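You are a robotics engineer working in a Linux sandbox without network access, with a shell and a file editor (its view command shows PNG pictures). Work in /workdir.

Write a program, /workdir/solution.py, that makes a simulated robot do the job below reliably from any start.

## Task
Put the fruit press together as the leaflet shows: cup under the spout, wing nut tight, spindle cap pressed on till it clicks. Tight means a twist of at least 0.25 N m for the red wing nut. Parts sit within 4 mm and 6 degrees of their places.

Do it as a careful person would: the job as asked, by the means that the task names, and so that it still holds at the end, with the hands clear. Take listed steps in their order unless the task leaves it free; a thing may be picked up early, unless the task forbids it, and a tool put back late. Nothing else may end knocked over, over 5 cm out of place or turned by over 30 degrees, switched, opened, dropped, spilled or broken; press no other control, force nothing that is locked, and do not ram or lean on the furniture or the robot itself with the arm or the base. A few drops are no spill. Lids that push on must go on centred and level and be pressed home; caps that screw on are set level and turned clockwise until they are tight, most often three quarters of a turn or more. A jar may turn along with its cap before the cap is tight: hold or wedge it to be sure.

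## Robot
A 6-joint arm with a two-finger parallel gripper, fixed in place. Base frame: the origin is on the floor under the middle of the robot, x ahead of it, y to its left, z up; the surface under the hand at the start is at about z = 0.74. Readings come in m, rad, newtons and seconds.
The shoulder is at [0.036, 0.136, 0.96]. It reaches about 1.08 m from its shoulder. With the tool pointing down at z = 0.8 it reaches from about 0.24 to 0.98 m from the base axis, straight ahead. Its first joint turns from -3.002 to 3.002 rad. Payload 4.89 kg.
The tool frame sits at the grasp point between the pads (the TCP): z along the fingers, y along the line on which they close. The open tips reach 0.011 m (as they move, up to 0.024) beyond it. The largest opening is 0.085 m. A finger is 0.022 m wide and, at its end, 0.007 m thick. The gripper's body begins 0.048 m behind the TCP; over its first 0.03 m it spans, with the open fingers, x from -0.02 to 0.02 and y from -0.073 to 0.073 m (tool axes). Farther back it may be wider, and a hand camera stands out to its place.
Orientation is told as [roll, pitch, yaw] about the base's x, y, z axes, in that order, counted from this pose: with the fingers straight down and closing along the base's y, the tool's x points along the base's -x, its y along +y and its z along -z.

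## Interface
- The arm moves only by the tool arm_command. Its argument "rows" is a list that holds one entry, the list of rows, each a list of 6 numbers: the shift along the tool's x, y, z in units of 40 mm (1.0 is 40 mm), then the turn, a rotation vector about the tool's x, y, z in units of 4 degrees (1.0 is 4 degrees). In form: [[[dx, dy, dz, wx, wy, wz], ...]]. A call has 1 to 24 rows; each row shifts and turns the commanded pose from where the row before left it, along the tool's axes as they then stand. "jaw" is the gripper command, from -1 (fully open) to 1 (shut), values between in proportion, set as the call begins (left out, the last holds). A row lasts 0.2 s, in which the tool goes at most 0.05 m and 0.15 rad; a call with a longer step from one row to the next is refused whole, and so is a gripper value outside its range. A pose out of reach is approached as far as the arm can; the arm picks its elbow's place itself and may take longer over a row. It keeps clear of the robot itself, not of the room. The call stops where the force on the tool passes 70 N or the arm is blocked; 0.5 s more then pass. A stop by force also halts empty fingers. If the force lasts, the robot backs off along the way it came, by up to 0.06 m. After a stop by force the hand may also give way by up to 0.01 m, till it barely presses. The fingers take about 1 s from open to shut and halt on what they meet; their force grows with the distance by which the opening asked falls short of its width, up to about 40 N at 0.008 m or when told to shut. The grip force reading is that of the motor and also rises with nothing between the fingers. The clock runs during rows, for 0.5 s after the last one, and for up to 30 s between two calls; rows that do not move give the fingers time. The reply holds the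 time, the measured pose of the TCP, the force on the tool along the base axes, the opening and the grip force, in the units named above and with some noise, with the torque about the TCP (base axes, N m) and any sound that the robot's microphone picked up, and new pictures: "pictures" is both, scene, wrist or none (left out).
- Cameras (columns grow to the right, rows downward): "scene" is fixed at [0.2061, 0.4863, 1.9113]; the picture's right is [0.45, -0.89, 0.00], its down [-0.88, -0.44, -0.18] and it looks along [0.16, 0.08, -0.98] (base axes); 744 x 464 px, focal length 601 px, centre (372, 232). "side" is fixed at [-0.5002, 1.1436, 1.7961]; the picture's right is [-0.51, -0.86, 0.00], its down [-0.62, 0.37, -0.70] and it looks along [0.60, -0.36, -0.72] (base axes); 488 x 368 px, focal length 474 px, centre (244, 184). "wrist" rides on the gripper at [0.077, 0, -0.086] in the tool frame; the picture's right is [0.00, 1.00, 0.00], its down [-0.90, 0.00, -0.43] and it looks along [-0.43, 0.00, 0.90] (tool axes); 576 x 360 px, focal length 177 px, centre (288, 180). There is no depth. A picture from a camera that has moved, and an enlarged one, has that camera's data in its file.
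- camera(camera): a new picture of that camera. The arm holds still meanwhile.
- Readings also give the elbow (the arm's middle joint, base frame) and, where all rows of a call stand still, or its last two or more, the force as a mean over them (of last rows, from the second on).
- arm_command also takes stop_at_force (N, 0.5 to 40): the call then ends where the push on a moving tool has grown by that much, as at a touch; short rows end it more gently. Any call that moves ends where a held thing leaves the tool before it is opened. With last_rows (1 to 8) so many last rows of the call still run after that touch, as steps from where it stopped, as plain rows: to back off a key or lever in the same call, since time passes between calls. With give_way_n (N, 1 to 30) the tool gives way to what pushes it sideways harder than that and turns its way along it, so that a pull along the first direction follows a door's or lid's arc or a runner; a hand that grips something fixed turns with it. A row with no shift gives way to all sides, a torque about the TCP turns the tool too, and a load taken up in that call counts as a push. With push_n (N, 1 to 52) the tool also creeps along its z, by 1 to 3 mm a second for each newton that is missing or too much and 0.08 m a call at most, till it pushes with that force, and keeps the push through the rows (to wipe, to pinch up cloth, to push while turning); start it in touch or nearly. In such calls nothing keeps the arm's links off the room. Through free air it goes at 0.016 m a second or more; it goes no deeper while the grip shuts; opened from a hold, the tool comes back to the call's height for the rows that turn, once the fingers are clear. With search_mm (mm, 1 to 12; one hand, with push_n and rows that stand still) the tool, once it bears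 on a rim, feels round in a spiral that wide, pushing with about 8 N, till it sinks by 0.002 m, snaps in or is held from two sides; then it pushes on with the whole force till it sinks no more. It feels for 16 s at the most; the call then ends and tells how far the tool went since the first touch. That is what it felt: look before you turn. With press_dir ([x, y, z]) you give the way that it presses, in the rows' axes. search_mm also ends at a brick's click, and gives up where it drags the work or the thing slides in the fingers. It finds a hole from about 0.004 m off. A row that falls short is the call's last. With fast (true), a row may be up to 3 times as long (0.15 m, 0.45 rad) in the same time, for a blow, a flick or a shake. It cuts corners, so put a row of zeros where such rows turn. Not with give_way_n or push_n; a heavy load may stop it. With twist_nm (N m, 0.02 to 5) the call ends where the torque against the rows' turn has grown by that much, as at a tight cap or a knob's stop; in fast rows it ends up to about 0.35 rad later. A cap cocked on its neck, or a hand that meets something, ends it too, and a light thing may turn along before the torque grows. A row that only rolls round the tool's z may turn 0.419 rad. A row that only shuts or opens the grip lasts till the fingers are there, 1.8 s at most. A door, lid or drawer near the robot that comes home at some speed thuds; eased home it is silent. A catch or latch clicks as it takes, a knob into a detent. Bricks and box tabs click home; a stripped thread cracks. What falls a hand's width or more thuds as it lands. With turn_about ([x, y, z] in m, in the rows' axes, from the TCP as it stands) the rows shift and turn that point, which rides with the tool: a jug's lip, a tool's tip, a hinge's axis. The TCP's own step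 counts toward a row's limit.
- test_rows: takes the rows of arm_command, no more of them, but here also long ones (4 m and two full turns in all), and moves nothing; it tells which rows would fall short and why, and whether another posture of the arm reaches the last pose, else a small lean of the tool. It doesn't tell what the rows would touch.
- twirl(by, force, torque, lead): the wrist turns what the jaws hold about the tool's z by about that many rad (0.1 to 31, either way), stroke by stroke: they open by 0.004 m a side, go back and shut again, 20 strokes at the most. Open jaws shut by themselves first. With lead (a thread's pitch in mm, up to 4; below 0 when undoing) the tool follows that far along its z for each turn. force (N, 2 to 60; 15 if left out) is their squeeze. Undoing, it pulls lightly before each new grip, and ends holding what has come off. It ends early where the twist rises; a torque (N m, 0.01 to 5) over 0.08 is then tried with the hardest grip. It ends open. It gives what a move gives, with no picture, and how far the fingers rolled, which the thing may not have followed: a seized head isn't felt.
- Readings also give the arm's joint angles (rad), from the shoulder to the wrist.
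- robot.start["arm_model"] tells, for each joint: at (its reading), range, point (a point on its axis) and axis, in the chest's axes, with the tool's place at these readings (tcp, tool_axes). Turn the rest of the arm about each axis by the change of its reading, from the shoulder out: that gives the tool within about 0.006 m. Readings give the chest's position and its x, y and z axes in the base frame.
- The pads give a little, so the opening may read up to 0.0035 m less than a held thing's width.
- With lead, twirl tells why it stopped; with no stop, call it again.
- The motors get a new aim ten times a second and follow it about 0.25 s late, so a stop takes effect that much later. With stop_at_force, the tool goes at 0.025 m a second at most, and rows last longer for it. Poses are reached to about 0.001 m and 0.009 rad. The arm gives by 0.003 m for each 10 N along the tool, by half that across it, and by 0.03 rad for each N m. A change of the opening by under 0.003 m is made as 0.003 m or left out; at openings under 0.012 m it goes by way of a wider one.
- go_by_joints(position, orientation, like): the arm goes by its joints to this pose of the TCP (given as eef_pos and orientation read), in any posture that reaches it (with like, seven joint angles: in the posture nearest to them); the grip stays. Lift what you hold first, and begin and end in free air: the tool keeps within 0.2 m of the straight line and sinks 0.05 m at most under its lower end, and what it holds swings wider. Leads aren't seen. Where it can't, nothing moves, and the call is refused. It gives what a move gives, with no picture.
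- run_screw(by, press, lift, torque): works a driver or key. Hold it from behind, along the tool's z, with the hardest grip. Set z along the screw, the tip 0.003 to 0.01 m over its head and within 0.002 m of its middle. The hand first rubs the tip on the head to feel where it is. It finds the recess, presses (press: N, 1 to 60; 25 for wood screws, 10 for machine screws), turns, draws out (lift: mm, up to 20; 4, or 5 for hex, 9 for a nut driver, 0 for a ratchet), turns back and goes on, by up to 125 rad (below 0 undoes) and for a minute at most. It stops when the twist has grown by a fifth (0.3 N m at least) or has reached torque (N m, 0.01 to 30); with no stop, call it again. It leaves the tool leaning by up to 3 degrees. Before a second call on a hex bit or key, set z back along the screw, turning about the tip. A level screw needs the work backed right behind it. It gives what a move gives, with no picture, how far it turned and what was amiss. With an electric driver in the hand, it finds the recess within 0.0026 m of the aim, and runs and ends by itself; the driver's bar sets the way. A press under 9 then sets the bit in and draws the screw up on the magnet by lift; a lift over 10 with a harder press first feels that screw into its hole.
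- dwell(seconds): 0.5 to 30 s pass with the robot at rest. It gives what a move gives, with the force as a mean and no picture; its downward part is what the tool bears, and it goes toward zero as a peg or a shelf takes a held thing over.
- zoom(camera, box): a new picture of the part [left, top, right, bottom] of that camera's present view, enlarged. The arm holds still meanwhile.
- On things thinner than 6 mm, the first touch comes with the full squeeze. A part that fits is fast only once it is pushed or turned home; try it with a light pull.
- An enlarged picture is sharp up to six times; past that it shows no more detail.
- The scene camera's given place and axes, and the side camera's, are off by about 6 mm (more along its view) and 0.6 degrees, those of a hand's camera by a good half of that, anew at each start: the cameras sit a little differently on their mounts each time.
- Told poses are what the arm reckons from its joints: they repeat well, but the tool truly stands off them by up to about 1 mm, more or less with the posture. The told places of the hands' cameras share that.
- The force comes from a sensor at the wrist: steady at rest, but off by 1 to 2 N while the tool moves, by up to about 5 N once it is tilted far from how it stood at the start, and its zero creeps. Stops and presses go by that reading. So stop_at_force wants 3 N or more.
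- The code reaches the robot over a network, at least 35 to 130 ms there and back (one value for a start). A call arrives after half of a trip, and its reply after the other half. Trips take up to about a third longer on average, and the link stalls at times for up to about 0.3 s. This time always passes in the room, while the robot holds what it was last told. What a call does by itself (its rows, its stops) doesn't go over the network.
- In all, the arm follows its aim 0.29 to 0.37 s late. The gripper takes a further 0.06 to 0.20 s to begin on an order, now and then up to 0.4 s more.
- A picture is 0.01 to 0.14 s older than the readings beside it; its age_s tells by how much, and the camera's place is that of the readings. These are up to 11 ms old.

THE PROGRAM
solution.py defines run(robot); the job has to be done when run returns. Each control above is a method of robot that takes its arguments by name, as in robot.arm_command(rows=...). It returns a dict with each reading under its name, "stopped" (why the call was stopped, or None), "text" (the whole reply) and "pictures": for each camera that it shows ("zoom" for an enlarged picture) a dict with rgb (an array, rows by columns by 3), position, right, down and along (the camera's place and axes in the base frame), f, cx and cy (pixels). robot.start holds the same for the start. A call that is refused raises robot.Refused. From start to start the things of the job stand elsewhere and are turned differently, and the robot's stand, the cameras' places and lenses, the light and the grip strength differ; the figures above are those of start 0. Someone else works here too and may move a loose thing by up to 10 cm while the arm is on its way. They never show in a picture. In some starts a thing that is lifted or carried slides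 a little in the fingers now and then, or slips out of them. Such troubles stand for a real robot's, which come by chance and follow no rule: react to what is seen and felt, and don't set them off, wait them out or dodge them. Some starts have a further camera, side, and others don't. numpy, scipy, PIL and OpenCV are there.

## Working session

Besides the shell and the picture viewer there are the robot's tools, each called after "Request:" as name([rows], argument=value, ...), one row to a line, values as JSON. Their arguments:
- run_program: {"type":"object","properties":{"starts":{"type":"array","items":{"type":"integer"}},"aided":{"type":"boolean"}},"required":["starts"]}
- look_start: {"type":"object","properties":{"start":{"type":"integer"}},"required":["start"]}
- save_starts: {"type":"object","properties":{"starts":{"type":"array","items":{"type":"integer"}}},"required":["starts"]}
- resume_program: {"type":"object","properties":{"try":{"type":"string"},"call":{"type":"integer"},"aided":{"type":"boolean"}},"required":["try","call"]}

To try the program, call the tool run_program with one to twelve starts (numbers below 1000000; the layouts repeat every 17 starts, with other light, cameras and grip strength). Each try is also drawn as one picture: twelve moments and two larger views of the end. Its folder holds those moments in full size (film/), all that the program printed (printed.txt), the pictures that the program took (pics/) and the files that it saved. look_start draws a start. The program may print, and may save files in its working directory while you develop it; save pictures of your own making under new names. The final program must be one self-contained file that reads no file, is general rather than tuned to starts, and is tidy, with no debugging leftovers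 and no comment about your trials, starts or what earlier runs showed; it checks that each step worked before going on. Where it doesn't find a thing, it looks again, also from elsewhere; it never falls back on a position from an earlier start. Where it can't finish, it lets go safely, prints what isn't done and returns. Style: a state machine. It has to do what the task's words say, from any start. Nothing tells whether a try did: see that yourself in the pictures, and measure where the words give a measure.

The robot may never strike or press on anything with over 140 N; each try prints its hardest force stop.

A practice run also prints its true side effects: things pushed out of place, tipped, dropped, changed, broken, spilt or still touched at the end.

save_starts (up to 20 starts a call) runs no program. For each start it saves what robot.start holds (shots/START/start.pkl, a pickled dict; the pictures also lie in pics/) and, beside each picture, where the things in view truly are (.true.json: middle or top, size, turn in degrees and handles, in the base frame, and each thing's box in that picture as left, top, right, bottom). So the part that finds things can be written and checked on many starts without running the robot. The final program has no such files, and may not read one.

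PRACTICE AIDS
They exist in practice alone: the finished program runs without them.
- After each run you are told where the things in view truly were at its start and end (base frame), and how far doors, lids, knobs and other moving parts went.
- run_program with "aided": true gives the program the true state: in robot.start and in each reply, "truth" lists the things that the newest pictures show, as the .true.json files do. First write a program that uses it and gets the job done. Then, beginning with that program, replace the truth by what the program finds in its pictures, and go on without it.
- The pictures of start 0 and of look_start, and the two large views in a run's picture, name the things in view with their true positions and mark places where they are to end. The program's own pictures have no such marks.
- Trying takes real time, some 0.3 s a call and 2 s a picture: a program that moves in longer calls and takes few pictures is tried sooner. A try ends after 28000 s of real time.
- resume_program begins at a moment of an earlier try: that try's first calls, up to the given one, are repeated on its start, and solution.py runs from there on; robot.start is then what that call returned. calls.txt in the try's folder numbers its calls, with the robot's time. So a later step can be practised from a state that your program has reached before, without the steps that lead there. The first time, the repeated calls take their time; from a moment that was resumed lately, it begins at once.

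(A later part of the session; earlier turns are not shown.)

View /workdir/pics/m1.png

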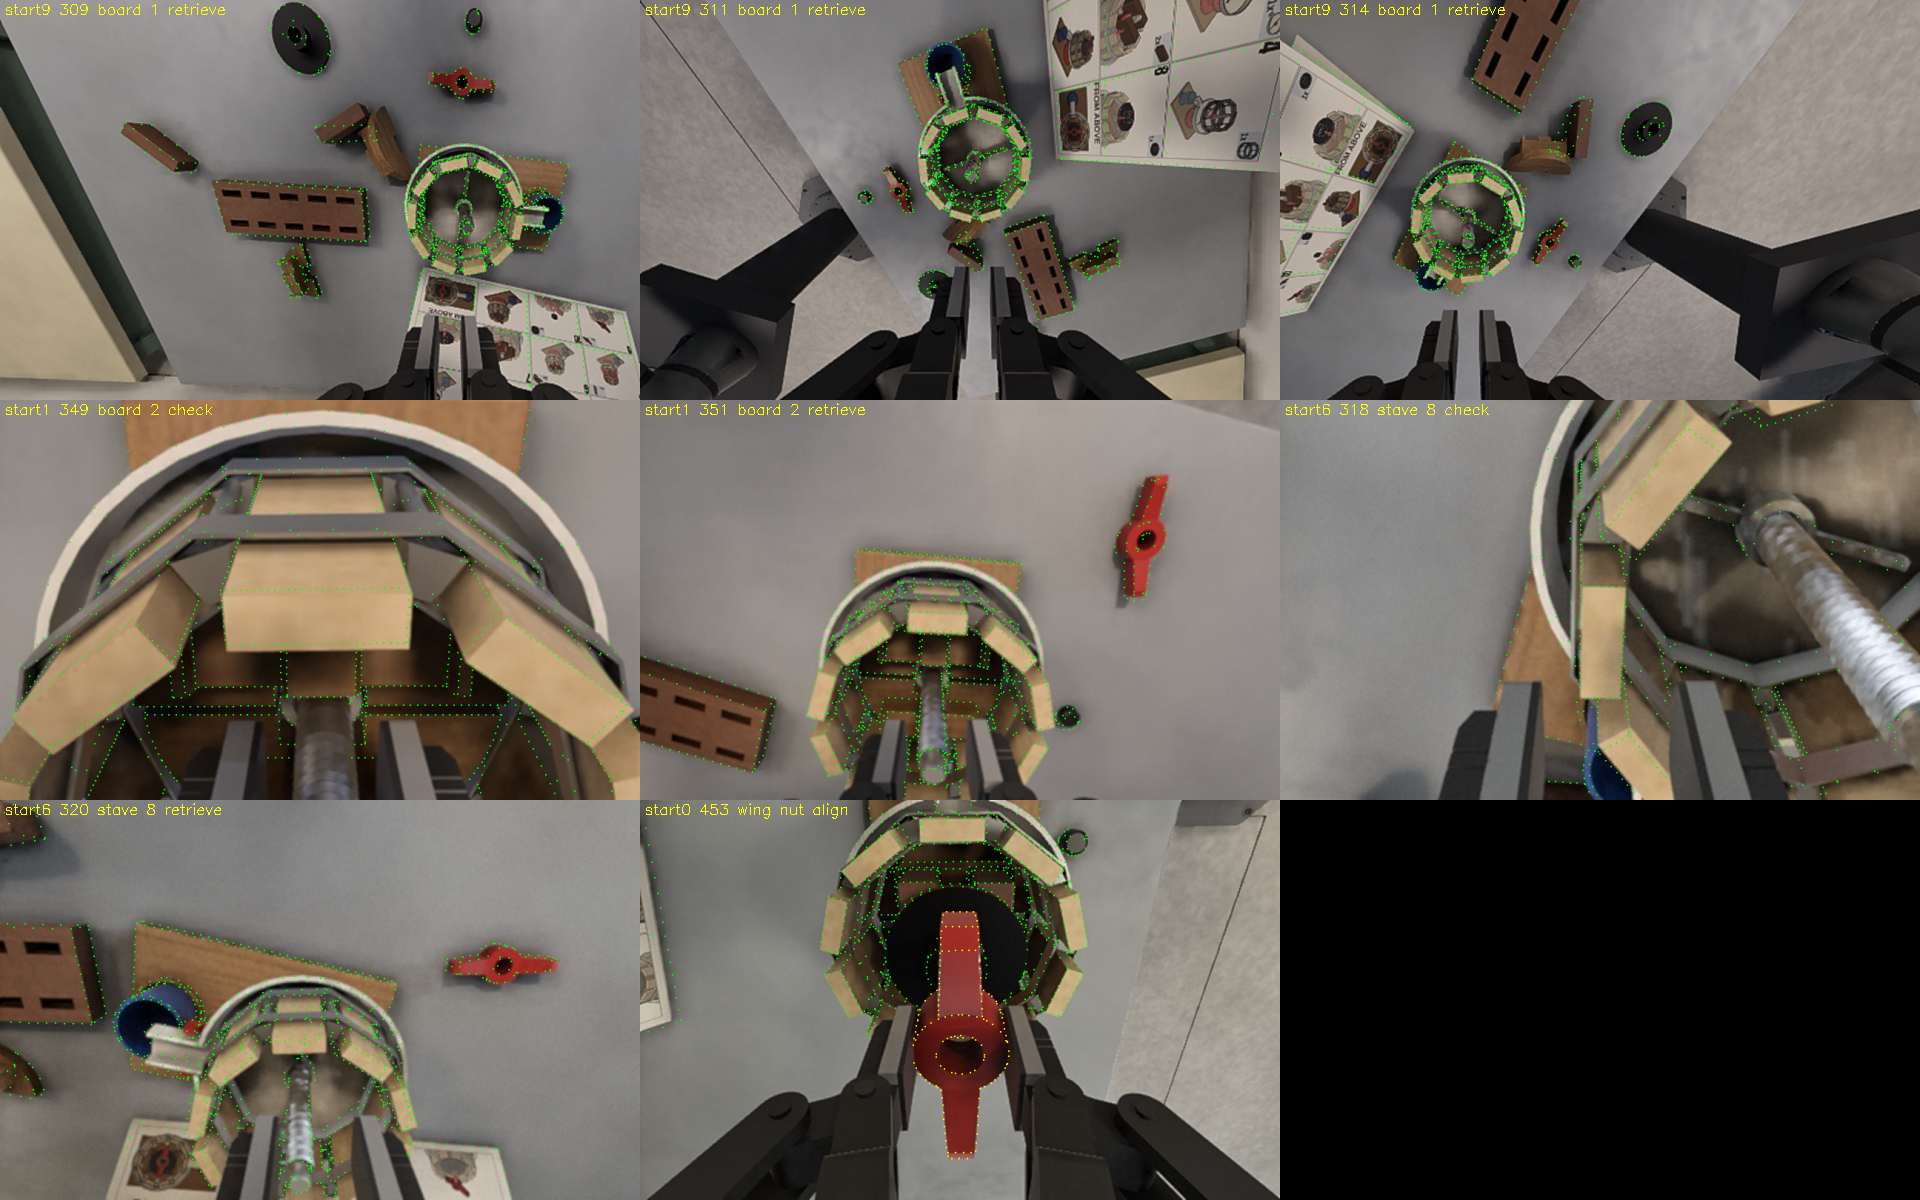

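```bash
cd /workdir && wc -l src/*.py && cat src/00_head.py src/10_geometry.py src/20_models.py
```

```text
   12 src/00_head.py
  208 src/10_geometry.py
  119 src/20_models.py
   64 src/30_robot_model.py
  383 src/40_vision.py
   91 src/50_planning.py
  131 src/60_arm.py
   85 src/65_world.py
  490 src/70_job.py
 1583 total
"""Assembles the fruit press as its leaflet shows. Lengths are in mm, angles in rad, poses are 4x4 matrices."""
import contextlib
import copy
import functools
import itertools
from collections import Counter, namedtuple

import cv2
import numpy as np
from scipy.spatial import ConvexHull
from scipy.spatial.distance import cdist
from scipy.spatial.transform import Rotation
# ---------------------------------------------------------------- geometry

X, Y, Z = np.eye(3)


def unit(v):
    return np.asarray(v, float) / np.linalg.norm(v)


def wrap(angle, period=2 * np.pi):
    return (angle + period / 2) % period - period / 2


def heading(angle):
    return np.array([np.cos(angle), np.sin(angle), 0.0])


def pose(shift=(0, 0, 0), turn=(0, 0, 0)):
    """A 4x4 pose from a shift and a rotation vector."""
    T = np.eye(4)
    T[:3, :3] = cv2.Rodrigues(np.asarray(turn, float))[0]
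    T[:3, 3] = shift
    return T


def flat(x, y, z, yaw=0.0):
    return pose((x, y, z), (0, 0, yaw))


def frame(origin, y_axis, z_axis):
    T = np.eye(4)
    T[:3, :3] = np.c_[np.cross(y_axis, z_axis), y_axis, z_axis]
    T[:3, 3] = origin
    return T


inverse = np.linalg.inv


def carry(T, points):
    return np.asarray(points, float) @ T[:3, :3].T + T[:3, 3]


def shifted(T, by):
    return pose(by) @ T


def turned(T, turn, about):
    """T turned by a rotation vector of the outer frame about a point of that frame."""
    return pose(about, turn) @ pose(-np.asarray(about, float)) @ T


def turn_of(T):
    return Rotation.from_matrix(T[:3, :3]).as_rotvec()


def yaw_of(T):
    return np.arctan2(T[1, 0] - T[0, 1], T[0, 0] + T[1, 1])


def tilt_of(T):
    return np.arccos(np.clip(T[2, 2], -1, 1))


def gap(A, B):
    """Distance and angle between two poses."""
    return np.linalg.norm(A[:3, 3] - B[:3, 3]), np.linalg.norm(turn_of(inverse(A) @ B))


def between(A, B, share):
    T = A @ pose(turn=share * turn_of(inverse(A) @ B))
    T[:3, 3] = A[:3, 3] + share * (B[:3, 3] - A[:3, 3])
    return T


def box(xs, ys, zs):
    return np.array(list(itertools.product(xs, ys, zs)), float)


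def prism(outline, zs):
    return np.array([(x, y, z) for x, y in outline for z in zs], float)


def lathe(profile, sides=24, angles=None):
    """Corners of a convex solid of revolution, from (radius, height) pairs."""
    angles = np.arange(sides) * 2 * np.pi / sides if angles is None else angles
    widen = 1 + (angles[1] - angles[0]) ** 2 / 12
    return np.array([(r * widen * np.cos(a), r * widen * np.sin(a), z) for r, z in profile for a in angles])


def tube(profile, sides=16, skip=0.0):
    """A hollow solid of revolution as convex wedges, open over +-skip about its x axis."""
    cuts = np.linspace(skip, 2 * np.pi - skip, sides + 1)
    return [lathe(profile, angles=cuts[i:i + 2]) for i in range(sides)]


def around(solids, count):
    return [carry(flat(0, 0, 0, 2 * np.pi * i / count), s) for i in range(count) for s in solids]


class Shape:
    """A rigid thing as a union of convex solids, each with the name of its colour. A `screen` has no edges."""

    def __init__(self, **solids):
        self.solids = [np.asarray(s, float) for group in solids.values() for s in group]
        self.colours = np.array([name for name, group in solids.items() for _ in group])
        self.planes, ends, normals, first = [], [], [], 0
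        for corners, colour in zip(self.solids, self.colours):
            hull = ConvexHull(corners)
            _, unique = np.unique(np.round(hull.equations, 4), axis=0, return_index=True)
            self.planes.append(hull.equations[unique])
            face = hull.equations[:, :3]
            for i, neighbours in enumerate(hull.neighbors if colour != 'screen' else ()):
                for k, j in enumerate(neighbours):
                    if j > i and face[i] @ face[j] < 0.9999:
                        ends.append(first + np.delete(hull.simplices[i], k))
                        normals.append((face[i], face[j]))
            first += len(corners)
        self.corners = np.vstack(self.solids)
        self.edge_ends, self.edge_normals = np.array(ends), np.array(normals)
        self.centres = np.array([(s.min(0) + s.max(0)) / 2 for s in self.solids])
        self.radii = np.array([np.linalg.norm(s - c, axis=1).max() for s, c in zip(self.solids, self.centres)])
        self.middle = (self.corners.min(0) + self.corners.max(0)) / 2
        self.radius = np.linalg.norm(self.corners - self.middle, axis=1).max()

    def skeleton(self):
        """Points along the edges, a few mm apart."""
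        points = np.vstack([np.linspace(a, b, int(np.linalg.norm(b - a) / 5) + 2) for a, b in self.corners[self.edge_ends]])
        return points[np.unique(np.round(points / 2.5), axis=0, return_index=True)[1]]

    def with_edges_along(self, line):
        """The shape with only those of its edges that run more or less along a line."""
        spans = np.diff(self.corners[self.edge_ends], axis=1)[:, 0]
        shape, along = copy.copy(self), abs(spans @ line) > 0.3 * np.linalg.norm(spans, axis=1)
        shape.edge_ends, shape.edge_normals = self.edge_ends[along], self.edge_normals[along]
        return shape

    def cast(self, eye, rays):
        """Distance to the first hit of each unit ray, the normal there and the solid hit (-1: none)."""
        depth, normal, solid = np.full(len(rays), np.inf), np.zeros((len(rays), 3)), np.full(len(rays), -1)
        to = self.centres - eye
        near = (to @ rays.T) ** 2 > ((to ** 2).sum(1) - self.radii ** 2)[:, None]
        for i in np.flatnonzero(near.any(1)):
            k, planes = np.flatnonzero(near[i]), self.planes[i]
            slope = rays[k] @ planes[:, :3].T + 1e-12
            t = -(planes[:, :3] @ eye + planes[:, 3]) / slope
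            enters = np.where(slope < 0, t, -np.inf)
            face, t_in = enters.argmax(1), enters.max(1)
            hit = (t_in < np.where(slope > 0, t, np.inf).min(1)) & (t_in > 0) & (t_in < depth[k])
            depth[k[hit]], normal[k[hit]], solid[k[hit]] = t_in[hit], planes[face[hit], :3], i
        return depth, normal, solid

    def distance(self, points, within):
        """A lower bound of each point's distance from the shape, up to `within`; below 0 inside."""
        least = np.full(len(points), float(within))
        near = cdist(self.centres, points) < self.radii[:, None] + within
        for i in np.flatnonzero(near.any(1)):
            planes = self.planes[i]
            least[near[i]] = np.minimum(least[near[i]], (points[near[i]] @ planes[:, :3].T + planes[:, 3]).max(1))
        return least


class Thing:
    """A shape at a place. It may ride on another thing, and it is fitted to pictures about its pivot."""

    def __init__(self, shape, place, kind=None, carrier=None):
        self.shape, self.place, self.kind, self.carrier = shape, place, kind, carrier
        self.pivot = inverse(place) @ pose(self.middle)

    @property
    def middle(self):
        return carry(self.place, self.shape.middle)

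    @property
    def corners(self):
        return carry(self.place, self.shape.corners)

    @property
    def bottom(self):
        """The thing itself, or the one on the table that bears it."""
        return self.carrier.bottom if self.carrier else self

    def at(self, place):
        return Thing(self.shape, place, self.kind)

    def cast(self, eye, rays):
        return self.shape.cast(carry(inverse(self.place), eye), rays @ self.place[:3, :3])

    def distance(self, points, within):
        points = points[np.linalg.norm(points - self.middle, axis=1) < self.shape.radius + within]
        return self.shape.distance(carry(inverse(self.place), points), within).min(initial=within)

    def apart(self, other, within):
        """The room between two things, up to `within`."""
        if np.linalg.norm(self.middle - other.middle) > self.shape.radius + other.shape.radius + within:
            return within
        return min(a.distance(carry(b.place, b.shape.skeleton), within) for a, b in ((self, other), (other, self)))


def joined(base, riders, screens=()):
    """A thing and those that ride on it, as one. Those among the screens only hide what lies behind them."""
    solids = {}
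    for thing in [base] + list(riders):
        for colour, solid in zip(thing.shape.colours, thing.shape.solids):
            name = 'screen' if thing in screens else str(colour)
            solids.setdefault(name, []).append(carry(inverse(base.place) @ thing.place, solid))
    return Thing(Shape(**solids), base.place, base.kind)
# ---------------------------------------------------------------- the parts
# Each part is drawn standing on z = 0. The stand's origin lies under the spindle and its x axis points at the cup.

TABLE = 740.0
PAN_FLOOR, THREAD_TOP, SPINDLE_TOP = 84.0, 198.0, 211.0
STAVE_CIRCLE = 62.0

# A way to take a part: where the pads' lowest point lies, the line on which they close, the way the
# fingers point, the part's width there and the opening with which the hand comes.
Pinch = namedtuple('Pinch', 'tip across down width opening')


class Kind:
    """A sort of part: its shape, in how many turns about z it looks the same (0: in all), its pinches, by how
    much the fingers are asked to shut on it, and the axes about which it may tip over."""

    def __init__(self, name, shape, turns, pinches=(), squeeze=8, tips=()):
        self.name, self.shape, self.turns, self.pinches, self.squeeze = name, shape, turns, list(pinches), squeeze
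        rests = [np.eye(4)] + [pose(turn=np.pi / 2 * axis) for axis in tips]
        self.rests = [shifted(T, (TABLE - carry(T, shape.corners)[:, 2].min()) * Z) for T in rests]


def all_round(pinch, count):
    turns = [flat(0, 0, 0, 2 * np.pi * i / count) for i in range(count)]
    return [Pinch(*(carry(T, v) for v in pinch[:3]), *pinch[3:]) for T in turns]


def stand_shape():
    ring = tube([(27.5, 14), (30.5, 14), (32.2, 19), (29.2, 19)], 24)
    posts = [box((84, 95), (15.1 * s, 20 * s), (80, 97)) for s in (-1, 1)]
    return Shape(oak=[box((-76, 160), (-72, 72), (0, 14))] + [s + 124 * X for s in ring],
                 red=[lathe([(56, 74), (56, 80)], 40), lathe([(46, 14), (46, 19), (42, 22)], 32),
                      lathe([(20, 22), (20, 74)]), box((40, 95), (-20, 20), (74, 80))] + posts,
                 steel=[lathe([(7.2, 80), (7.2, THREAD_TOP)]),
                        lathe([(6, THREAD_TOP), (6, SPINDLE_TOP - 1.5), (4.5, SPINDLE_TOP)])])


def pan_shape():
    wall = tube([(72.9, 0), (76.1, 0), (81.7, 22), (78.5, 22)], 30, skip=0.165)
    floor = tube([(8.5, 0), (74.6, 0), (74.6, 4), (8.5, 4)], 16)
    boss = tube([(8.5, 4), (12, 4), (12, 16), (8.5, 16)], 16)
    ribs = around([box((-2, 2), (10, 48), (4, 10))], 2)
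    spout = [box((74, 118.5), (11 * s, 14 * s), (0, 20)) for s in (-1, 1)] + [box((68, 118.5), (-11, 11), (0, 4))]
    return Shape(white=wall + floor + boss + ribs + spout)


def cage_shape():
    def band(profile):
        return [(r, side * r * np.tan(np.pi / 10), z) for r, z in profile for side in (-1, 1)]

    def hoop(low, top):
        side = np.array([(57, 14.75, low), (67, 14.75, low), (57, 14.75, top - 5), (67, 14.75, top - 5),
                         (55.8, 15.95, top), (68.2, 15.95, top)])
        return [band([(55, low), (57, low), (57, top - 5), (55.8, top), (55, top)]),
                band([(69, low), (67, low), (67, top - 5), (68.2, top), (69, top)]),
                np.vstack([side, carry(flat(0, 0, 0, np.pi / 5), side * (1, -1, 1))])]

    rod = lathe([(1.8, 14), (1.8, 54)], 8) + 65.7 * heading(np.pi / 10)
    return Shape(iron=around(hoop(0, 14) + hoop(54, 66) + [rod], 10))


def board_shape():
    def arc(first, last, count):
        return [53.3 * heading(a)[:2] for a in np.linspace(first, last, count)]

    notch, end = np.arcsin(13 / 53.3), np.arccos(2.5 / 53.3)
    wing = prism([(2.5, 13)] + arc(notch, end, 9), (0, 14))
    middle = prism([(13, 13), (13, -13)] + arc(-notch, notch, 4), (0, 14))
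    ridges = [np.vstack([box((18, 38), foot, (36, 39)), box((18, 38), top, (42,))])
              for foot, top in (((-35, -30.5), (-35, -32)), ((-9.5, 9.5), (-8, 8)), ((30.5, 35), (32, 35)))]
    return Shape(oak=[wing, wing * (1, -1, 1), middle, box((18, 38), (-35, 35), (14, 36))] + ridges)


def nut_shape():
    wing = [(x, side * (7 - (x - 14) * 0.07), z) for side in (-1, 1)
            for x, z in ((14, 2.5), (46, 10), (46, 24), (40, 26), (14, 19))]
    return Shape(red=tube([(8, 0), (16, 0), (16, 20), (8, 20)], 24) + around([wing], 2))


def leaflet_shape():
    """The sheet leans back along +x. Low ridges stand for the lines between its panels, patches for the drawings."""
    lines = [prism([(0, y - 1), (-0.4, y), (0, y + 1)], (6, 265)) for y in (-102.5, 0, 102.5)]
    lines += [prism([(0, z - 1), (-0.4, z), (0, z + 1)], (-205, 205))[:, (0, 2, 1)] for z in (92, 178, 265)]
    patch = np.vstack([box((0,), (-28, 28), (-20, 20)), -0.5 * X])
    drawings = [patch + (0, y, z) for y in (-154, -51, 51, 154) for z in (33, 120, 206)]
    lean = pose((0, 0, 5), (0, np.pi / 6, 0))
    return Shape(white=[carry(lean, solid) for solid in [box((0, 0.5), (-210, 210), (0, 297))] + lines],
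                 ink=[carry(lean, solid) for solid in drawings])


def rim_pinches():
    """The pan's wall has twenty flats, and the pads hold it steady only on the middle of one."""
    lean = np.radians(14.3)
    rim = Pinch(np.array([75.9, 0, 6.5]), heading(0) * np.cos(lean) - Z * np.sin(lean),
                -heading(0) * np.sin(lean) - Z * np.cos(lean), 2.7, 22)
    return all_round(rim, 20)[2:-1]


STAND = Kind('stand', stand_shape(), 1, [Pinch(140 * Z, heading(a), -Z, 14, 40) for a in (-0.4, 0, 0.4)])
LEAFLET = Kind('leaflet', leaflet_shape(), 1)
RACK = Kind('rack', Shape(walnut=[box((-117, 117), (-41.5, 41.5), (0, 28))]), 2)
RACK_SLOTS = [flat(45 * i, 24 * j, 8) for j in (-1, 1) for i in range(-2, 3)]
CUP = Kind('cup', Shape(blue=tube([(22.5, 0), (25, 0), (28, 52), (25.5, 52)], 24) + [lathe([(24, 0), (24, 3)])]), 0,
           all_round(Pinch(30 * Z, Y, -Z, 55, 76), 12)[:6], squeeze=4)
PAN = Kind('pan', pan_shape(), 1, rim_pinches())
CAGE = Kind('cage', cage_shape(), 10, all_round(Pinch(np.array([62, 0, 54.5]), X, -Z, 14, 32), 10))
STAVE = Kind('stave', Shape(pine=[np.vstack([box((-14, 14), (-4.5, 4.5), (4, 88)), box((-12, 12), (-2.5, 2.5), (0,))])]), 2,
             [Pinch(70 * Z, Y, -Z, 9, 24), Pinch(72 * Z, X, -Z, 28, 31.5)], tips=[X])
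BOARD = Kind('board', board_shape(), 1, [Pinch(np.array([20.5, 0, 34.3]), Y, unit((-0.05, 0, -1)), 19, 31),
                                         Pinch(np.array([28, 0, 22]), X, -Z, 20, 42)])
BLOCK = Kind('block', Shape(walnut=[box((-38, 38), (-10, 10), (0, 38))]), 2,
             [Pinch(np.array([23 * s, 0, 25]), Y, unit((-0.08 * s, 0, -1)), 20, 38) for s in (-1, 0, 1)]
             + [Pinch(15 * Z, X, -Z, 76, 85)], tips=[X])
PLATE = Kind('plate', Shape(black=tube([(8.7, 0), (38, 0), (38, 6), (8.7, 6)], 24)
                            + tube([(8.7, 6), (15, 6), (15, 22), (8.7, 22)], 24)), 0,
             all_round(Pinch(8.5 * Z, Y, -Z, 30, 50), 12)[:6])
NUT = Kind('wing nut', nut_shape(), 2, [Pinch(4 * Z, Y, -Z, 32, 52)])
CAP = Kind('cap', Shape(black=[lathe([(11, 0), (11, 12), (8, 15)])]), 0,
           all_round(Pinch(3 * Z, Y, -Z, 22, 42), 12)[:6])
```

```bash
cd /workdir && cat src/70_job.py
```

```text
# ---------------------------------------------------------------- the job

# A step of the leaflet: the part, the part that it is set on, its place on that one, how high above that place it
# waits to be lined up, how far short of it it may come to rest, by how much it is nudged where it catches, how far
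# beside its place it is aimed, and the force with which it is lowered. A step without a base sets a part on the table.
Step = namedtuple('Step', 'name kind base place hover short nudge aim force', defaults=(15, 0.9, 0 * X, 5))

STEPS = [Step('cup', CUP, STAND, flat(124, 0, 16), 93, 4, 1.5, aim=1.2 * X),
         Step('pan', PAN, STAND, flat(0, 0, 80), 142, 5),
         Step('cage', CAGE, PAN, flat(0, 0, 4), 34, 5, 1.2),
         *[Step(f'stave {i + 1}', STAVE, CAGE, flat(0, 0, 0, i * np.pi / 5) @ flat(STAVE_CIRCLE, 0, 0, np.pi / 2), 76, 7, 2)
           for i in range(10)],
         *[Step(f'board {i + 1}', BOARD, PAN, flat(0, 0, 4, i * np.pi), 132, 1.5, 1.2, aim=(1, 0, 4)) for i in range(2)],
         *[Step(f'block {i + 1}', BLOCK, PAN, flat(0, y, 40), 100, 3.5, 1.2) for i, y in enumerate((20, -20))],
         Step('plate', PLATE, STAND, flat(0, 0, 158), 63, 6),
         Step('wing nut', NUT, STAND, flat(0, 0, 180), 41, 16),
         Step('cap', CAP, NUT, flat(0, 0, 22), 19, 4.5, force=8)]

INVENTORY = {STAND: 1, RACK: 1, LEAFLET: 1, PAN: 1, CAGE: 1, CUP: 1, PLATE: 1, NUT: 1, BOARD: 2, BLOCK: 2, CAP: 1}
OVER_ALL = TABLE + SPINDLE_TOP + 18
EASY_REACH = 815.0
LEG = 38.0
STROKE_END = 2.7
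TIGHT = 0.42


class GiveUp(Exception):
    """The job can't be finished."""


def reach_of(point):
    return np.linalg.norm((point - SHOULDER)[:2])


def threaded(part):
    """Whether the part is the nut, and on the spindle."""
    return part.kind is NUT and part.carrier is not None


def play_of(part):
    return THREADED if threaded(part) else SEATED if part.carrier else ON_TABLE


def nudges(step):
    """Small shifts and turns of a part that catches, the smallest first."""
    ways = [(1, 0, 0), (-1, 0, 0), (0, 1, 0), (0, -1, 0)] + ([(0, 0, 0.02), (0, 0, -0.02)] if step.kind is PAN else [])
    return [flat(size * x, size * y, 0, size * yaw) for size in (step.nudge, 2 * step.nudge) for x, y, yaw in ways]


class Job:
    """A state machine: each state is a method that returns the next state, or None at the end."""

    def __init__(self, robot):
        self.robot, self.arm, self.world = robot, Arm(robot), World()
        self.cameras = Cameras(robot, self.arm)
        self.fitted, self.tries, self.calibrated = {}, Counter(), False
        self.step = self.part = self.hold = self.goal = self.load = self.lost_at = None
        scene = camera_pose(robot.start['pictures']['scene'])
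        aim = scene[:3, 3] + scene[:3, 2] * (TABLE - scene[2, 3]) / scene[2, 2]
        self.bearing = np.arctan2(aim[1], aim[0])

    def run(self):
        state = self.survey
        while state:
            try:
                state = state()
            except (Interrupted, self.robot.Refused):
                state = self.recover
            except GiveUp as reason:
                print(f'Giving up: {reason}.')
                state = self.abandon

    def count(self, what, most):
        self.tries[what] += 1
        if self.tries[what] > most:
            raise GiveUp(f'{what} too often')

    def seat(self, step=None):
        step = step or self.step
        return self.world.first(step.base).place @ step.place if step.base else step.place

    def goals(self, step):
        """The places, all alike, at which a step aims its part."""
        turns = step.kind.turns or 12
        return [self.seat(step) @ pose(step.aim, 2 * np.pi * i / turns * Z) for i in range(turns)]

    def home(self):
        """The place at which the part is to end."""
        return self.seat() @ pose(turn=yaw_of(self.goal) * Z)

    def at_home(self):
        offset = inverse(self.home()) @ self.part.place
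        if threaded(self.part):
            return np.linalg.norm(offset[:3, 3]) < 3.5 and tilt_of(offset) < 0.07
        return np.linalg.norm(offset[:3, 3]) < 3.5 and np.linalg.norm(turn_of(offset)) < 0.09

    def target(self, above, aside=np.eye(4)):
        """The tool pose that puts the held part so high above its goal."""
        return shifted(self.seat() @ self.goal @ aside @ inverse(self.load.place), above * Z)

    def height(self):
        """How high the held part is above its goal."""
        return self.arm.measured[2, 3] - self.target(0)[2, 3]

    def clicked(self):
        return any(word in self.arm.sounds for word in ('snap', 'click'))

    def over(self, place, height=0.0):
        """The pose from which the hand looks at the part at that place: clear above it, and at least so high."""
        tool = place @ self.hold.tool
        lowest = hand_at(tool, self.hold.pinch.width).corners[:, 2].min()
        lift = max(self.part.at(place).corners[:, 2].max() + 25, height) - lowest
        return drawn_in(tool @ pose(lift / tool[2, 2] * Z))

    def look(self, things, margin, camera='wrist'):
        view = self.cameras.look(camera, about(things, margin))
        view.screens += [self.load.at(self.arm.tool @ self.load.place)] if self.load else []
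        return view

    def lower(self, aside):
        """Lowers the part till it bears on something, in legs, between which a picture sets the hand's drift right."""
        while True:
            level = self.height() - LEG
            last = level < 12
            if not self.arm.move(self.target(-12 if last else level, aside), speed=9, stop_at_force=self.step.force) or last:
                print('   short %.1f' % self.height(), fmt(aside))
                return self.height()
            self.cameras.look('wrist')

    def let_go(self, place):
        """Opens the fingers as far as there is room, notes the part at that place and rises clear of it."""
        arm, world, part, pinch = self.arm, self.world, self.part, self.hold.pinch
        openings = np.linspace(pinch.opening, pinch.width + LET_GO, 4)
        arm.open_to(next((opening for opening in openings if room(arm.tool, opening, world.things) > 3), openings[-1]))
        part.place, part.carrier, self.load = place, self.step.base and world.first(self.step.base), None
        world.things.append(part)
        arm.rise(max(self.over(place)[2, 3] - arm.tool[2, 3], 0), speed=50)

    def park(self, side):
        """Takes the arm out of the fixed cameras' way."""
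        spot = SHOULDER + 500 * heading(self.bearing + 0.9 * side)
        self.arm.travel(vantage(spot, TABLE + 330, 0, self.world.things), self.world.things, self.load)

    def sights(self):
        """One set of views of the table after the other, each view with its area, and the kinds to seek in them."""
        cameras, things = self.cameras, self.world.things
        centres = [760 * heading(self.bearing + side) + TABLE * Z for side in (-0.42, 0, 0.42)]
        parts = [kind for kind in INVENTORY if kind is not LEAFLET]
        for side, camera in itertools.product((-1, 1), ('scene', 'side')):
            if camera in cameras.whole:
                self.park(side)
                whole = cameras.look(camera)
                yield [(whole, (centres[1], 650))], [STAND, RACK]
                yield [(whole, (1070 * heading(self.bearing), 330))], [LEAFLET]
                yield [(cameras.look(camera, [centre + 370 * heading(a) for a in range(6)]), (centre, 340))
                       for centre in centres], parts
        for roll, centre in itertools.product((0, 2.5), centres):
            self.arm.travel(vantage(centre, TABLE + 400, roll, things), things)
            yield [(cameras.look('wrist'), (centre, 340))], parts

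    def seek(self, thing):
        """Looks from other places for a thing that wasn't where it was thought to be. Tells if it is found."""
        world = self.world
        for roll in -1.5, 1.5:
            self.arm.travel(vantage(thing.middle, TABLE + 400, roll, world.things), world.things, self.load)
            if world.locate(thing, self.look([thing], 200), 12, 1.5 * MOVED):
                return True
        self.park(-1)
        return world.locate(thing, self.look([thing], 200, 'scene'), 12, 1.5 * MOVED)

    def adopt(self, step, part):
        """Takes up a step with that part, if some hold suits both ends of the part's way."""
        others = self.world.without(part)
        if threaded(part):
            plan = best_hold(part, [self.seat(step) @ flat(0, 0, 0, yaw_of(inverse(self.seat(step)) @ part.place))], 25, others, [0])
        else:
            plan = best_hold(part, self.goals(step), step.hover, others)
        if plan:
            self.step, self.part, (self.hold, goal) = step, part, plan
            self.goal = inverse(self.seat()) @ goal
        return bool(plan)

    def adopt_detour(self, part, step=None, avoid=()):
        """Takes up setting a part down at the nearest clear place, one from which it can be fitted if a step is named."""
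        others = self.world.without(part)
        spots = [SHOULDER + r * heading(self.bearing + a) for r in range(520, 840, 40) for a in np.arange(-0.9, 0.9, 0.06)]
        spots.sort(key=lambda spot: np.linalg.norm((spot - part.middle)[:2]))
        yaws = yaw_of(part.place) + np.array([0, 1, -1, 2, -2, 3, -3, 4])[:8 if part.kind.turns else 1] * np.pi / 4
        for place in itertools.islice(self.world.clearings(part, spots, yaws, 35, avoid), 40):
            if ((not step or best_hold(part.at(place), self.goals(step), step.hover, others))
                    and self.adopt(Step('detour', part.kind, None, place, 20), part)):
                return True
        return False

    def adopt_nearer_stand(self):
        """Takes up drawing the stand within easy reach, or first setting aside what lies in its way."""
        world, stand = self.world, self.world.first(STAND)
        inward = np.arctan2(*(SHOULDER - stand.place[:3, 3])[1::-1])
        distance = max(44, reach_of(stand.place[:3, 3]) - EASY_REACH)
        moves = [distance * heading(inward + a) for a in (0, 0.3, -0.3, 0.6, -0.6)]
        for place in world.clearings(stand, [stand.middle + move for move in moves], [yaw_of(stand.place)], 10):
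            if self.adopt(Step('stand nearer', STAND, None, place, 25), stand):
                return True
        for there in (stand.at(shifted(stand.place, move)) for move in moves):
            blockers = [thing for thing in world.without(stand) if thing.apart(there, 11) <= 10]
            if all(t.kind.pinches for t in blockers) and any(self.adopt_detour(t, avoid=[there]) for t in blockers):
                return True
        return False

    # The states.

    def survey(self):
        """Finds the things that aren't known."""
        def missing():
            return [kind for kind, count in INVENTORY.items() if len(world.all_of(kind)) < count]

        world = self.world
        self.count('searched the table', 4)
        for sights, kinds in self.sights():
            for kind in missing():
                if kind in kinds:
                    world.spot(kind, sights, INVENTORY[kind])
            if not missing():
                break
        if not world.all_of(STAND):
            raise GiveUp('the stand is nowhere to be seen')
        return self.choose if self.calibrated else self.calibrate

    def calibrate(self):
        """Looks at the stand from four sides to learn how the wrist camera truly sits on the hand."""
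        world, cameras, stand = self.world, self.cameras, self.world.first(STAND)
        surveyed, views = stand.place, []
        self.arm.open_to(FULL_OPENING)
        for roll, height in itertools.cycle(((-2.3, 360), (-0.8, 270), (0.8, 360), (2.3, 270))):
            self.count('looked at the stand', 14)
            self.arm.travel(vantage(stand.middle, TABLE + height, roll, world.things), world.things)
            before, view = stand.place, self.look([stand], 50)
            world.locate(stand, view, 15, MOVED)
            views = views + [view] if gap(before, stand.place)[0] < 20 else [view]
            if len(views) == 4:
                break
        fit([stand], views, world.things, ON_TABLE, (8, 6, 4))
        cameras.corrections['wrist'] = fit([stand], views, world.things, ON_TABLE, (6, 5, 4, 3, 2, 1.5, 1, 0.8), CAMERA_PLAY)
        if min(likeness(view, stand, world.things) for view in views) < LIKELY:
            cameras.corrections['wrist'] = np.eye(4)
            return self.calibrate
        offset = (stand.place - surveyed)[:3, 3]
        if np.linalg.norm(offset) < 25:
            cameras.corrections['scene'] = pose(offset @ camera_pose(cameras.whole['scene'])[:3, :3])
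            for thing in world.without(stand):
                thing.place = shifted(thing.place, offset)
        self.calibrated = True
        return self.choose

    def choose(self):
        """Takes up the leaflet's next step, or first what it takes to make that step possible."""
        world, stand = self.world, self.world.first(STAND)
        pending = [step for step in STEPS if step.name not in self.fitted]
        if not pending:
            return self.finish
        if not self.fitted and reach_of(stand.place[:3, 3]) > EASY_REACH and self.tries['went for the part'] < 5:
            if self.adopt_nearer_stand():
                return self.approach

        step = max((step for step in pending if step.kind is pending[0].kind), key=lambda s: reach_of(self.seat(s)[:3, 3]))
        free = [thing for thing in world.all_of(step.kind) if thing not in self.fitted.values()]
        free.sort(key=lambda thing: (thing is not self.part, reach_of(thing.middle)))
        if not free:
            return self.survey
        if any(self.adopt(step, part) for part in free) or any(self.adopt_detour(part, step) for part in free):
            return self.approach
        raise GiveUp(f'the {step.kind.name} lies where the hand can\'t take it')

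    def approach(self):
        """From above all things, makes sure of the part and of what stands round it."""
        world, part = self.world, self.part
        self.count('went for the part', 10)
        self.arm.open_to(self.hold.pinch.opening)
        self.arm.travel(self.over(part.place, OVER_ALL), world.things)
        expected, base = part.place, part.bottom
        view = self.look([base], 110)
        if not (part.carrier and world.locate(base, view, 8) or world.locate(base, view, 12, MOVED)):
            if not self.seek(base):
                world.refute(base)
            return self.choose if world.all_of(STAND) else self.survey
        world.watch(view, base)
        distance, angle = gap(expected, part.place)
        cramped = awkwardness(part.place @ self.hold.tool, self.hold.pinch.opening, 25, world.without(part)) == np.inf
        return self.choose if distance > 25 or angle > 0.15 or cramped else self.aim

    def aim(self):
        """From close by, measures the part's place."""
        part, expected = self.part, self.part.place
        self.arm.move(self.over(expected))
        if not self.world.locate(part, self.look([part], 25), 4, play=play_of(part)):
            return self.retrieve if part.carrier else self.approach
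        return self.grasp if gap(expected, part.place)[1] < 0.15 else self.choose

    def grasp(self):
        arm, part, pinch = self.arm, self.part, self.hold.pinch
        tool, over = part.place @ self.hold.tool, self.over(part.place)
        way = [between(tool, over, left / gap(over, tool)[0]) for left in (22, 6, 4.5, 3, 1.5, 0)]
        arm.move(way[0], speed=80)
        arm.follow(way[1:], stop_at_force=4)
        if gap(arm.tool, tool)[0] > 3.5 or not arm.pinch(pinch.width, part.kind.squeeze):
            arm.open_to(pinch.opening)
            arm.move(over, speed=80)
            return self.approach
        self.world.take(part)
        self.load = part.at(inverse(arm.tool) @ part.place)
        if threaded(part):
            return self.screw
        arm.rise(25, speed=40)
        return self.align if part.kind is STAND else self.carry

    def carry(self):
        """Takes the part to above its goal, and makes sure of what stands there before it goes lower."""
        arm, world, step = self.arm, self.world, self.step
        self.count('carried the part', 8)
        arm.travel(self.target(max(step.hover, OVER_ALL - self.seat()[2, 3] - 10)), world.things, self.load)
        if not step.base:
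            clearing = self.part.at(self.seat())
            world.watch(self.look([clearing], 130), clearing)
        else:
            stand, expected = world.first(STAND), self.seat()
            view = self.look([stand], 110)
            if not (world.locate(stand, view, 4) or world.locate(stand, view, 4, MOVED) or self.seek(stand)):
                raise GiveUp('the stand is nowhere to be seen')
            if gap(expected, self.seat())[0] > 20:
                return self.carry
        if gap(arm.tool, self.target(step.hover))[0] > 4:
            arm.travel(self.target(step.hover), world.things, self.load)
        return self.align

    def align(self):
        """Sees the part in the hand and its seat in one picture, and lines the two up."""
        arm, world, step = self.arm, self.world, self.step
        self.count('lined the part up', 10)
        view = self.look([self.load.at(arm.tool @ self.load.place), self.part.at(self.seat())], 40)
        mark, held = in_hand(view, view.screens.pop(), arm.tool, arm.opening)
        if mark > LIKELY:
            self.load.place = inverse(arm.tool) @ held.place
        view.screens.append(held)
        if step.base:
            world.locate(world.first(step.base), view, 0, play=SEATED)
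        distance, angle = gap(arm.tool, self.target(step.hover))
        arm.move(self.target(step.hover), speed=50, spin=0.3)
        return self.align if step.base and (distance > 4 or angle > 0.05) else self.insert

    def insert(self):
        """Lowers the part. Where it catches short of its seat, nudges it, and goes on from each nudge that helps."""
        arm, step = self.arm, self.step
        arm.sounds, aside, untried = '', np.eye(4), nudges(step)
        shorts = [self.lower(aside)]
        while shorts[-1] > step.short and untried:
            trial = aside @ untried.pop(0)
            arm.follow([shifted(arm.tool, 5 * Z), self.target(shorts[-1] + 5, trial)], speed=15)
            shorts.append(self.lower(trial))
            if shorts[-1] < min(shorts[:-1]) - 5:
                aside, untried, shorts = trial, nudges(step), shorts[-1:]
        if shorts[-1] > step.short and (np.ptp(shorts) > 2 or shorts[-1] > step.short + 6):
            arm.rise(step.hover + 20 - shorts[-1], speed=40)
            return self.align
        return self.regrip if step.kind is NUT and step.base else self.release

    def screw(self):
        """Turns the nut clockwise as far as the wrist goes, following it down. If it jams on its way, undoes it."""
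        arm, roll = self.arm, posture(self.arm.tool).roll
        self.count('turned the nut', 30)
        free = arm.twist(STROKE_END - roll, 0.8, push_n=5, twist_nm=0.15)
        print('   short %.1f' % self.height(), posture(arm.tool).roll)
        if not free and self.height() > 3.5:
            arm.twist(max(-2, -STROKE_END - posture(arm.tool).roll), 0.8)
        elif not free and posture(arm.tool).roll < STROKE_END - 1:
            return self.tighten
        return self.regrip

    def regrip(self):
        """Lets go of the nut on the spindle and turns the wrist back above its wings."""
        self.let_go(self.arm.tool @ self.load.place)
        if not self.adopt(self.step, self.part):
            return self.choose
        self.arm.travel(self.over(self.part.place), self.world.things)
        return self.aim

    def tighten(self):
        """Turns on slowly till the twist is firm. The pads may slip round the hub till they bear on the wings."""
        for _ in range(2):
            if not self.arm.twist(0.58, 0.125, twist_nm=max(TIGHT - self.arm.torque[2], 0.05)):
                self.let_go(self.arm.tool @ self.load.place)
                return self.check
        return self.regrip

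    def press(self):
        """With the shut fingertips, presses on the cap harder and harder till it clicks."""
        arm, cap = self.arm, self.part
        self.count('pressed the cap', 3)
        top = frame(cap.place[:3, 3] + (np.ptp(cap.corners[:, 2]) + fingertip(0)) * Z, unit(arm.tool[:3, 1] * (1, 1, 0)), -Z)
        arm.move(shifted(top, 25 * Z), speed=80)
        if not self.world.locate(cap, self.look([cap], 25), 3, play=SEATED):
            return self.retrieve
        arm.open_to(0)
        arm.move(shifted(top, -5 * Z), speed=12, stop_at_force=3.5)
        for force in 15, 25, 35, 45, 52:
            if not self.clicked():
                arm.push(force)
        arm.rise(25, speed=40)
        arm.open_to(self.hold.pinch.opening)
        return self.check if self.clicked() else self.press

    def release(self):
        self.let_go(self.home())
        return self.press if self.step.kind is CAP and self.step.base else self.check

    def check(self):
        """Sees if the part sits at its place."""
        world, step, part = self.world, self.step, self.part
        if not step.base:
            return self.choose if world.locate(part, self.look([part], 60), 8, 40) else self.retrieve
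        mark, seen = let_down(self.look([part], 25), part, world.without(part), play_of(part), 14)
        part.place = seen.place
        print('   check %.2f' % mark, fmt(inverse(self.home()) @ part.place))
        return self.tick_off if mark > 0.7 * LIKELY and self.at_home() else self.retrieve

    def tick_off(self):
        """Notes the step as done. A stave's slot tells its place better than a picture does."""
        if self.part.kind is STAVE:
            self.part.place = self.home()
        self.fitted[self.step.name] = self.part
        self.tries.clear()
        return self.choose

    def retrieve(self):
        """Finds a part that has gone astray: at or above its last place, or lying on the table near where it fell."""
        arm, world, part = self.arm, self.world, self.part
        self.count('lost the part', 8)
        fell = part.at(part.place if self.lost_at is None else self.lost_at)
        others, self.lost_at = world.without(part), None
        world.things[:] = others + [part]
        for roll in 0, 2, -2:
            arm.travel(vantage(fell.middle, max(OVER_ALL, fell.middle[2] + 140), roll, world.things), world.things)
            view = self.look([part, fell], 130)
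            last = let_down(view, part, others, play_of(part), self.step.hover if part.carrier else 3)
            lying = [seen for rest in part.kind.rests for seen in detect(view, part.at(rest), others, (fell.middle, 170))]
            mark, seen = likeliest([last] + [s for s in lying if all(s.thing.apart(other, 1) > -3 for other in others)])
            if mark > 1.3 * LIKELY:
                part.place, part.carrier = seen.place, part.carrier if seen is last.thing else None
                done = self.step.base and part.carrier and self.at_home() and part.kind not in (NUT, CAP)
                return self.tick_off if done else self.choose
        world.take(part)
        return self.survey

    def recover(self):
        """After a knock or the loss of a part, gets clear and takes stock."""
        arm = self.arm
        self.count('was interrupted', 8)
        if self.load and not arm.holding:
            if np.linalg.norm((arm.tool - self.target(0))[:2, 3]) < 8:
                return self.release
            self.lost_at, self.load = arm.tool @ self.load.place, None
        if self.load and threaded(self.part):
            return self.regrip
        arm.rise(max(TABLE + 300 - arm.tool[2, 3], 0), speed=80)
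        if self.lost_at is not None:
            return self.retrieve
        return self.carry if self.load else self.choose if self.calibrated else self.survey

    def abandon(self):
        """Sets down what is in the hand where it came from, unless it is on the thread, and lets go."""
        arm = self.arm
        if self.load and arm.holding:
            with contextlib.suppress(Interrupted, self.robot.Refused):
                if not threaded(self.part):
                    origin = self.part.place @ inverse(self.load.place)
                    arm.rise(max(TABLE + 300 - arm.tool[2, 3], 0), speed=60)
                    arm.travel(shifted(origin, 30 * Z), self.world.things, self.load)
                    arm.move(shifted(origin, -10 * Z), speed=9, stop_at_force=5)
                self.let_go(arm.tool @ self.load.place)
        return self.finish

    def finish(self):
        """Takes the hand clear of the press and tells what isn't done."""
        with contextlib.suppress(Interrupted, self.robot.Refused):
            self.park(-1)
        undone = [step.name for step in STEPS if step.name not in self.fitted]
        print(f'Not fitted: {", ".join(undone)}.' if undone else 'The press is put together.')


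def run(robot):
    Job(robot).run()
```

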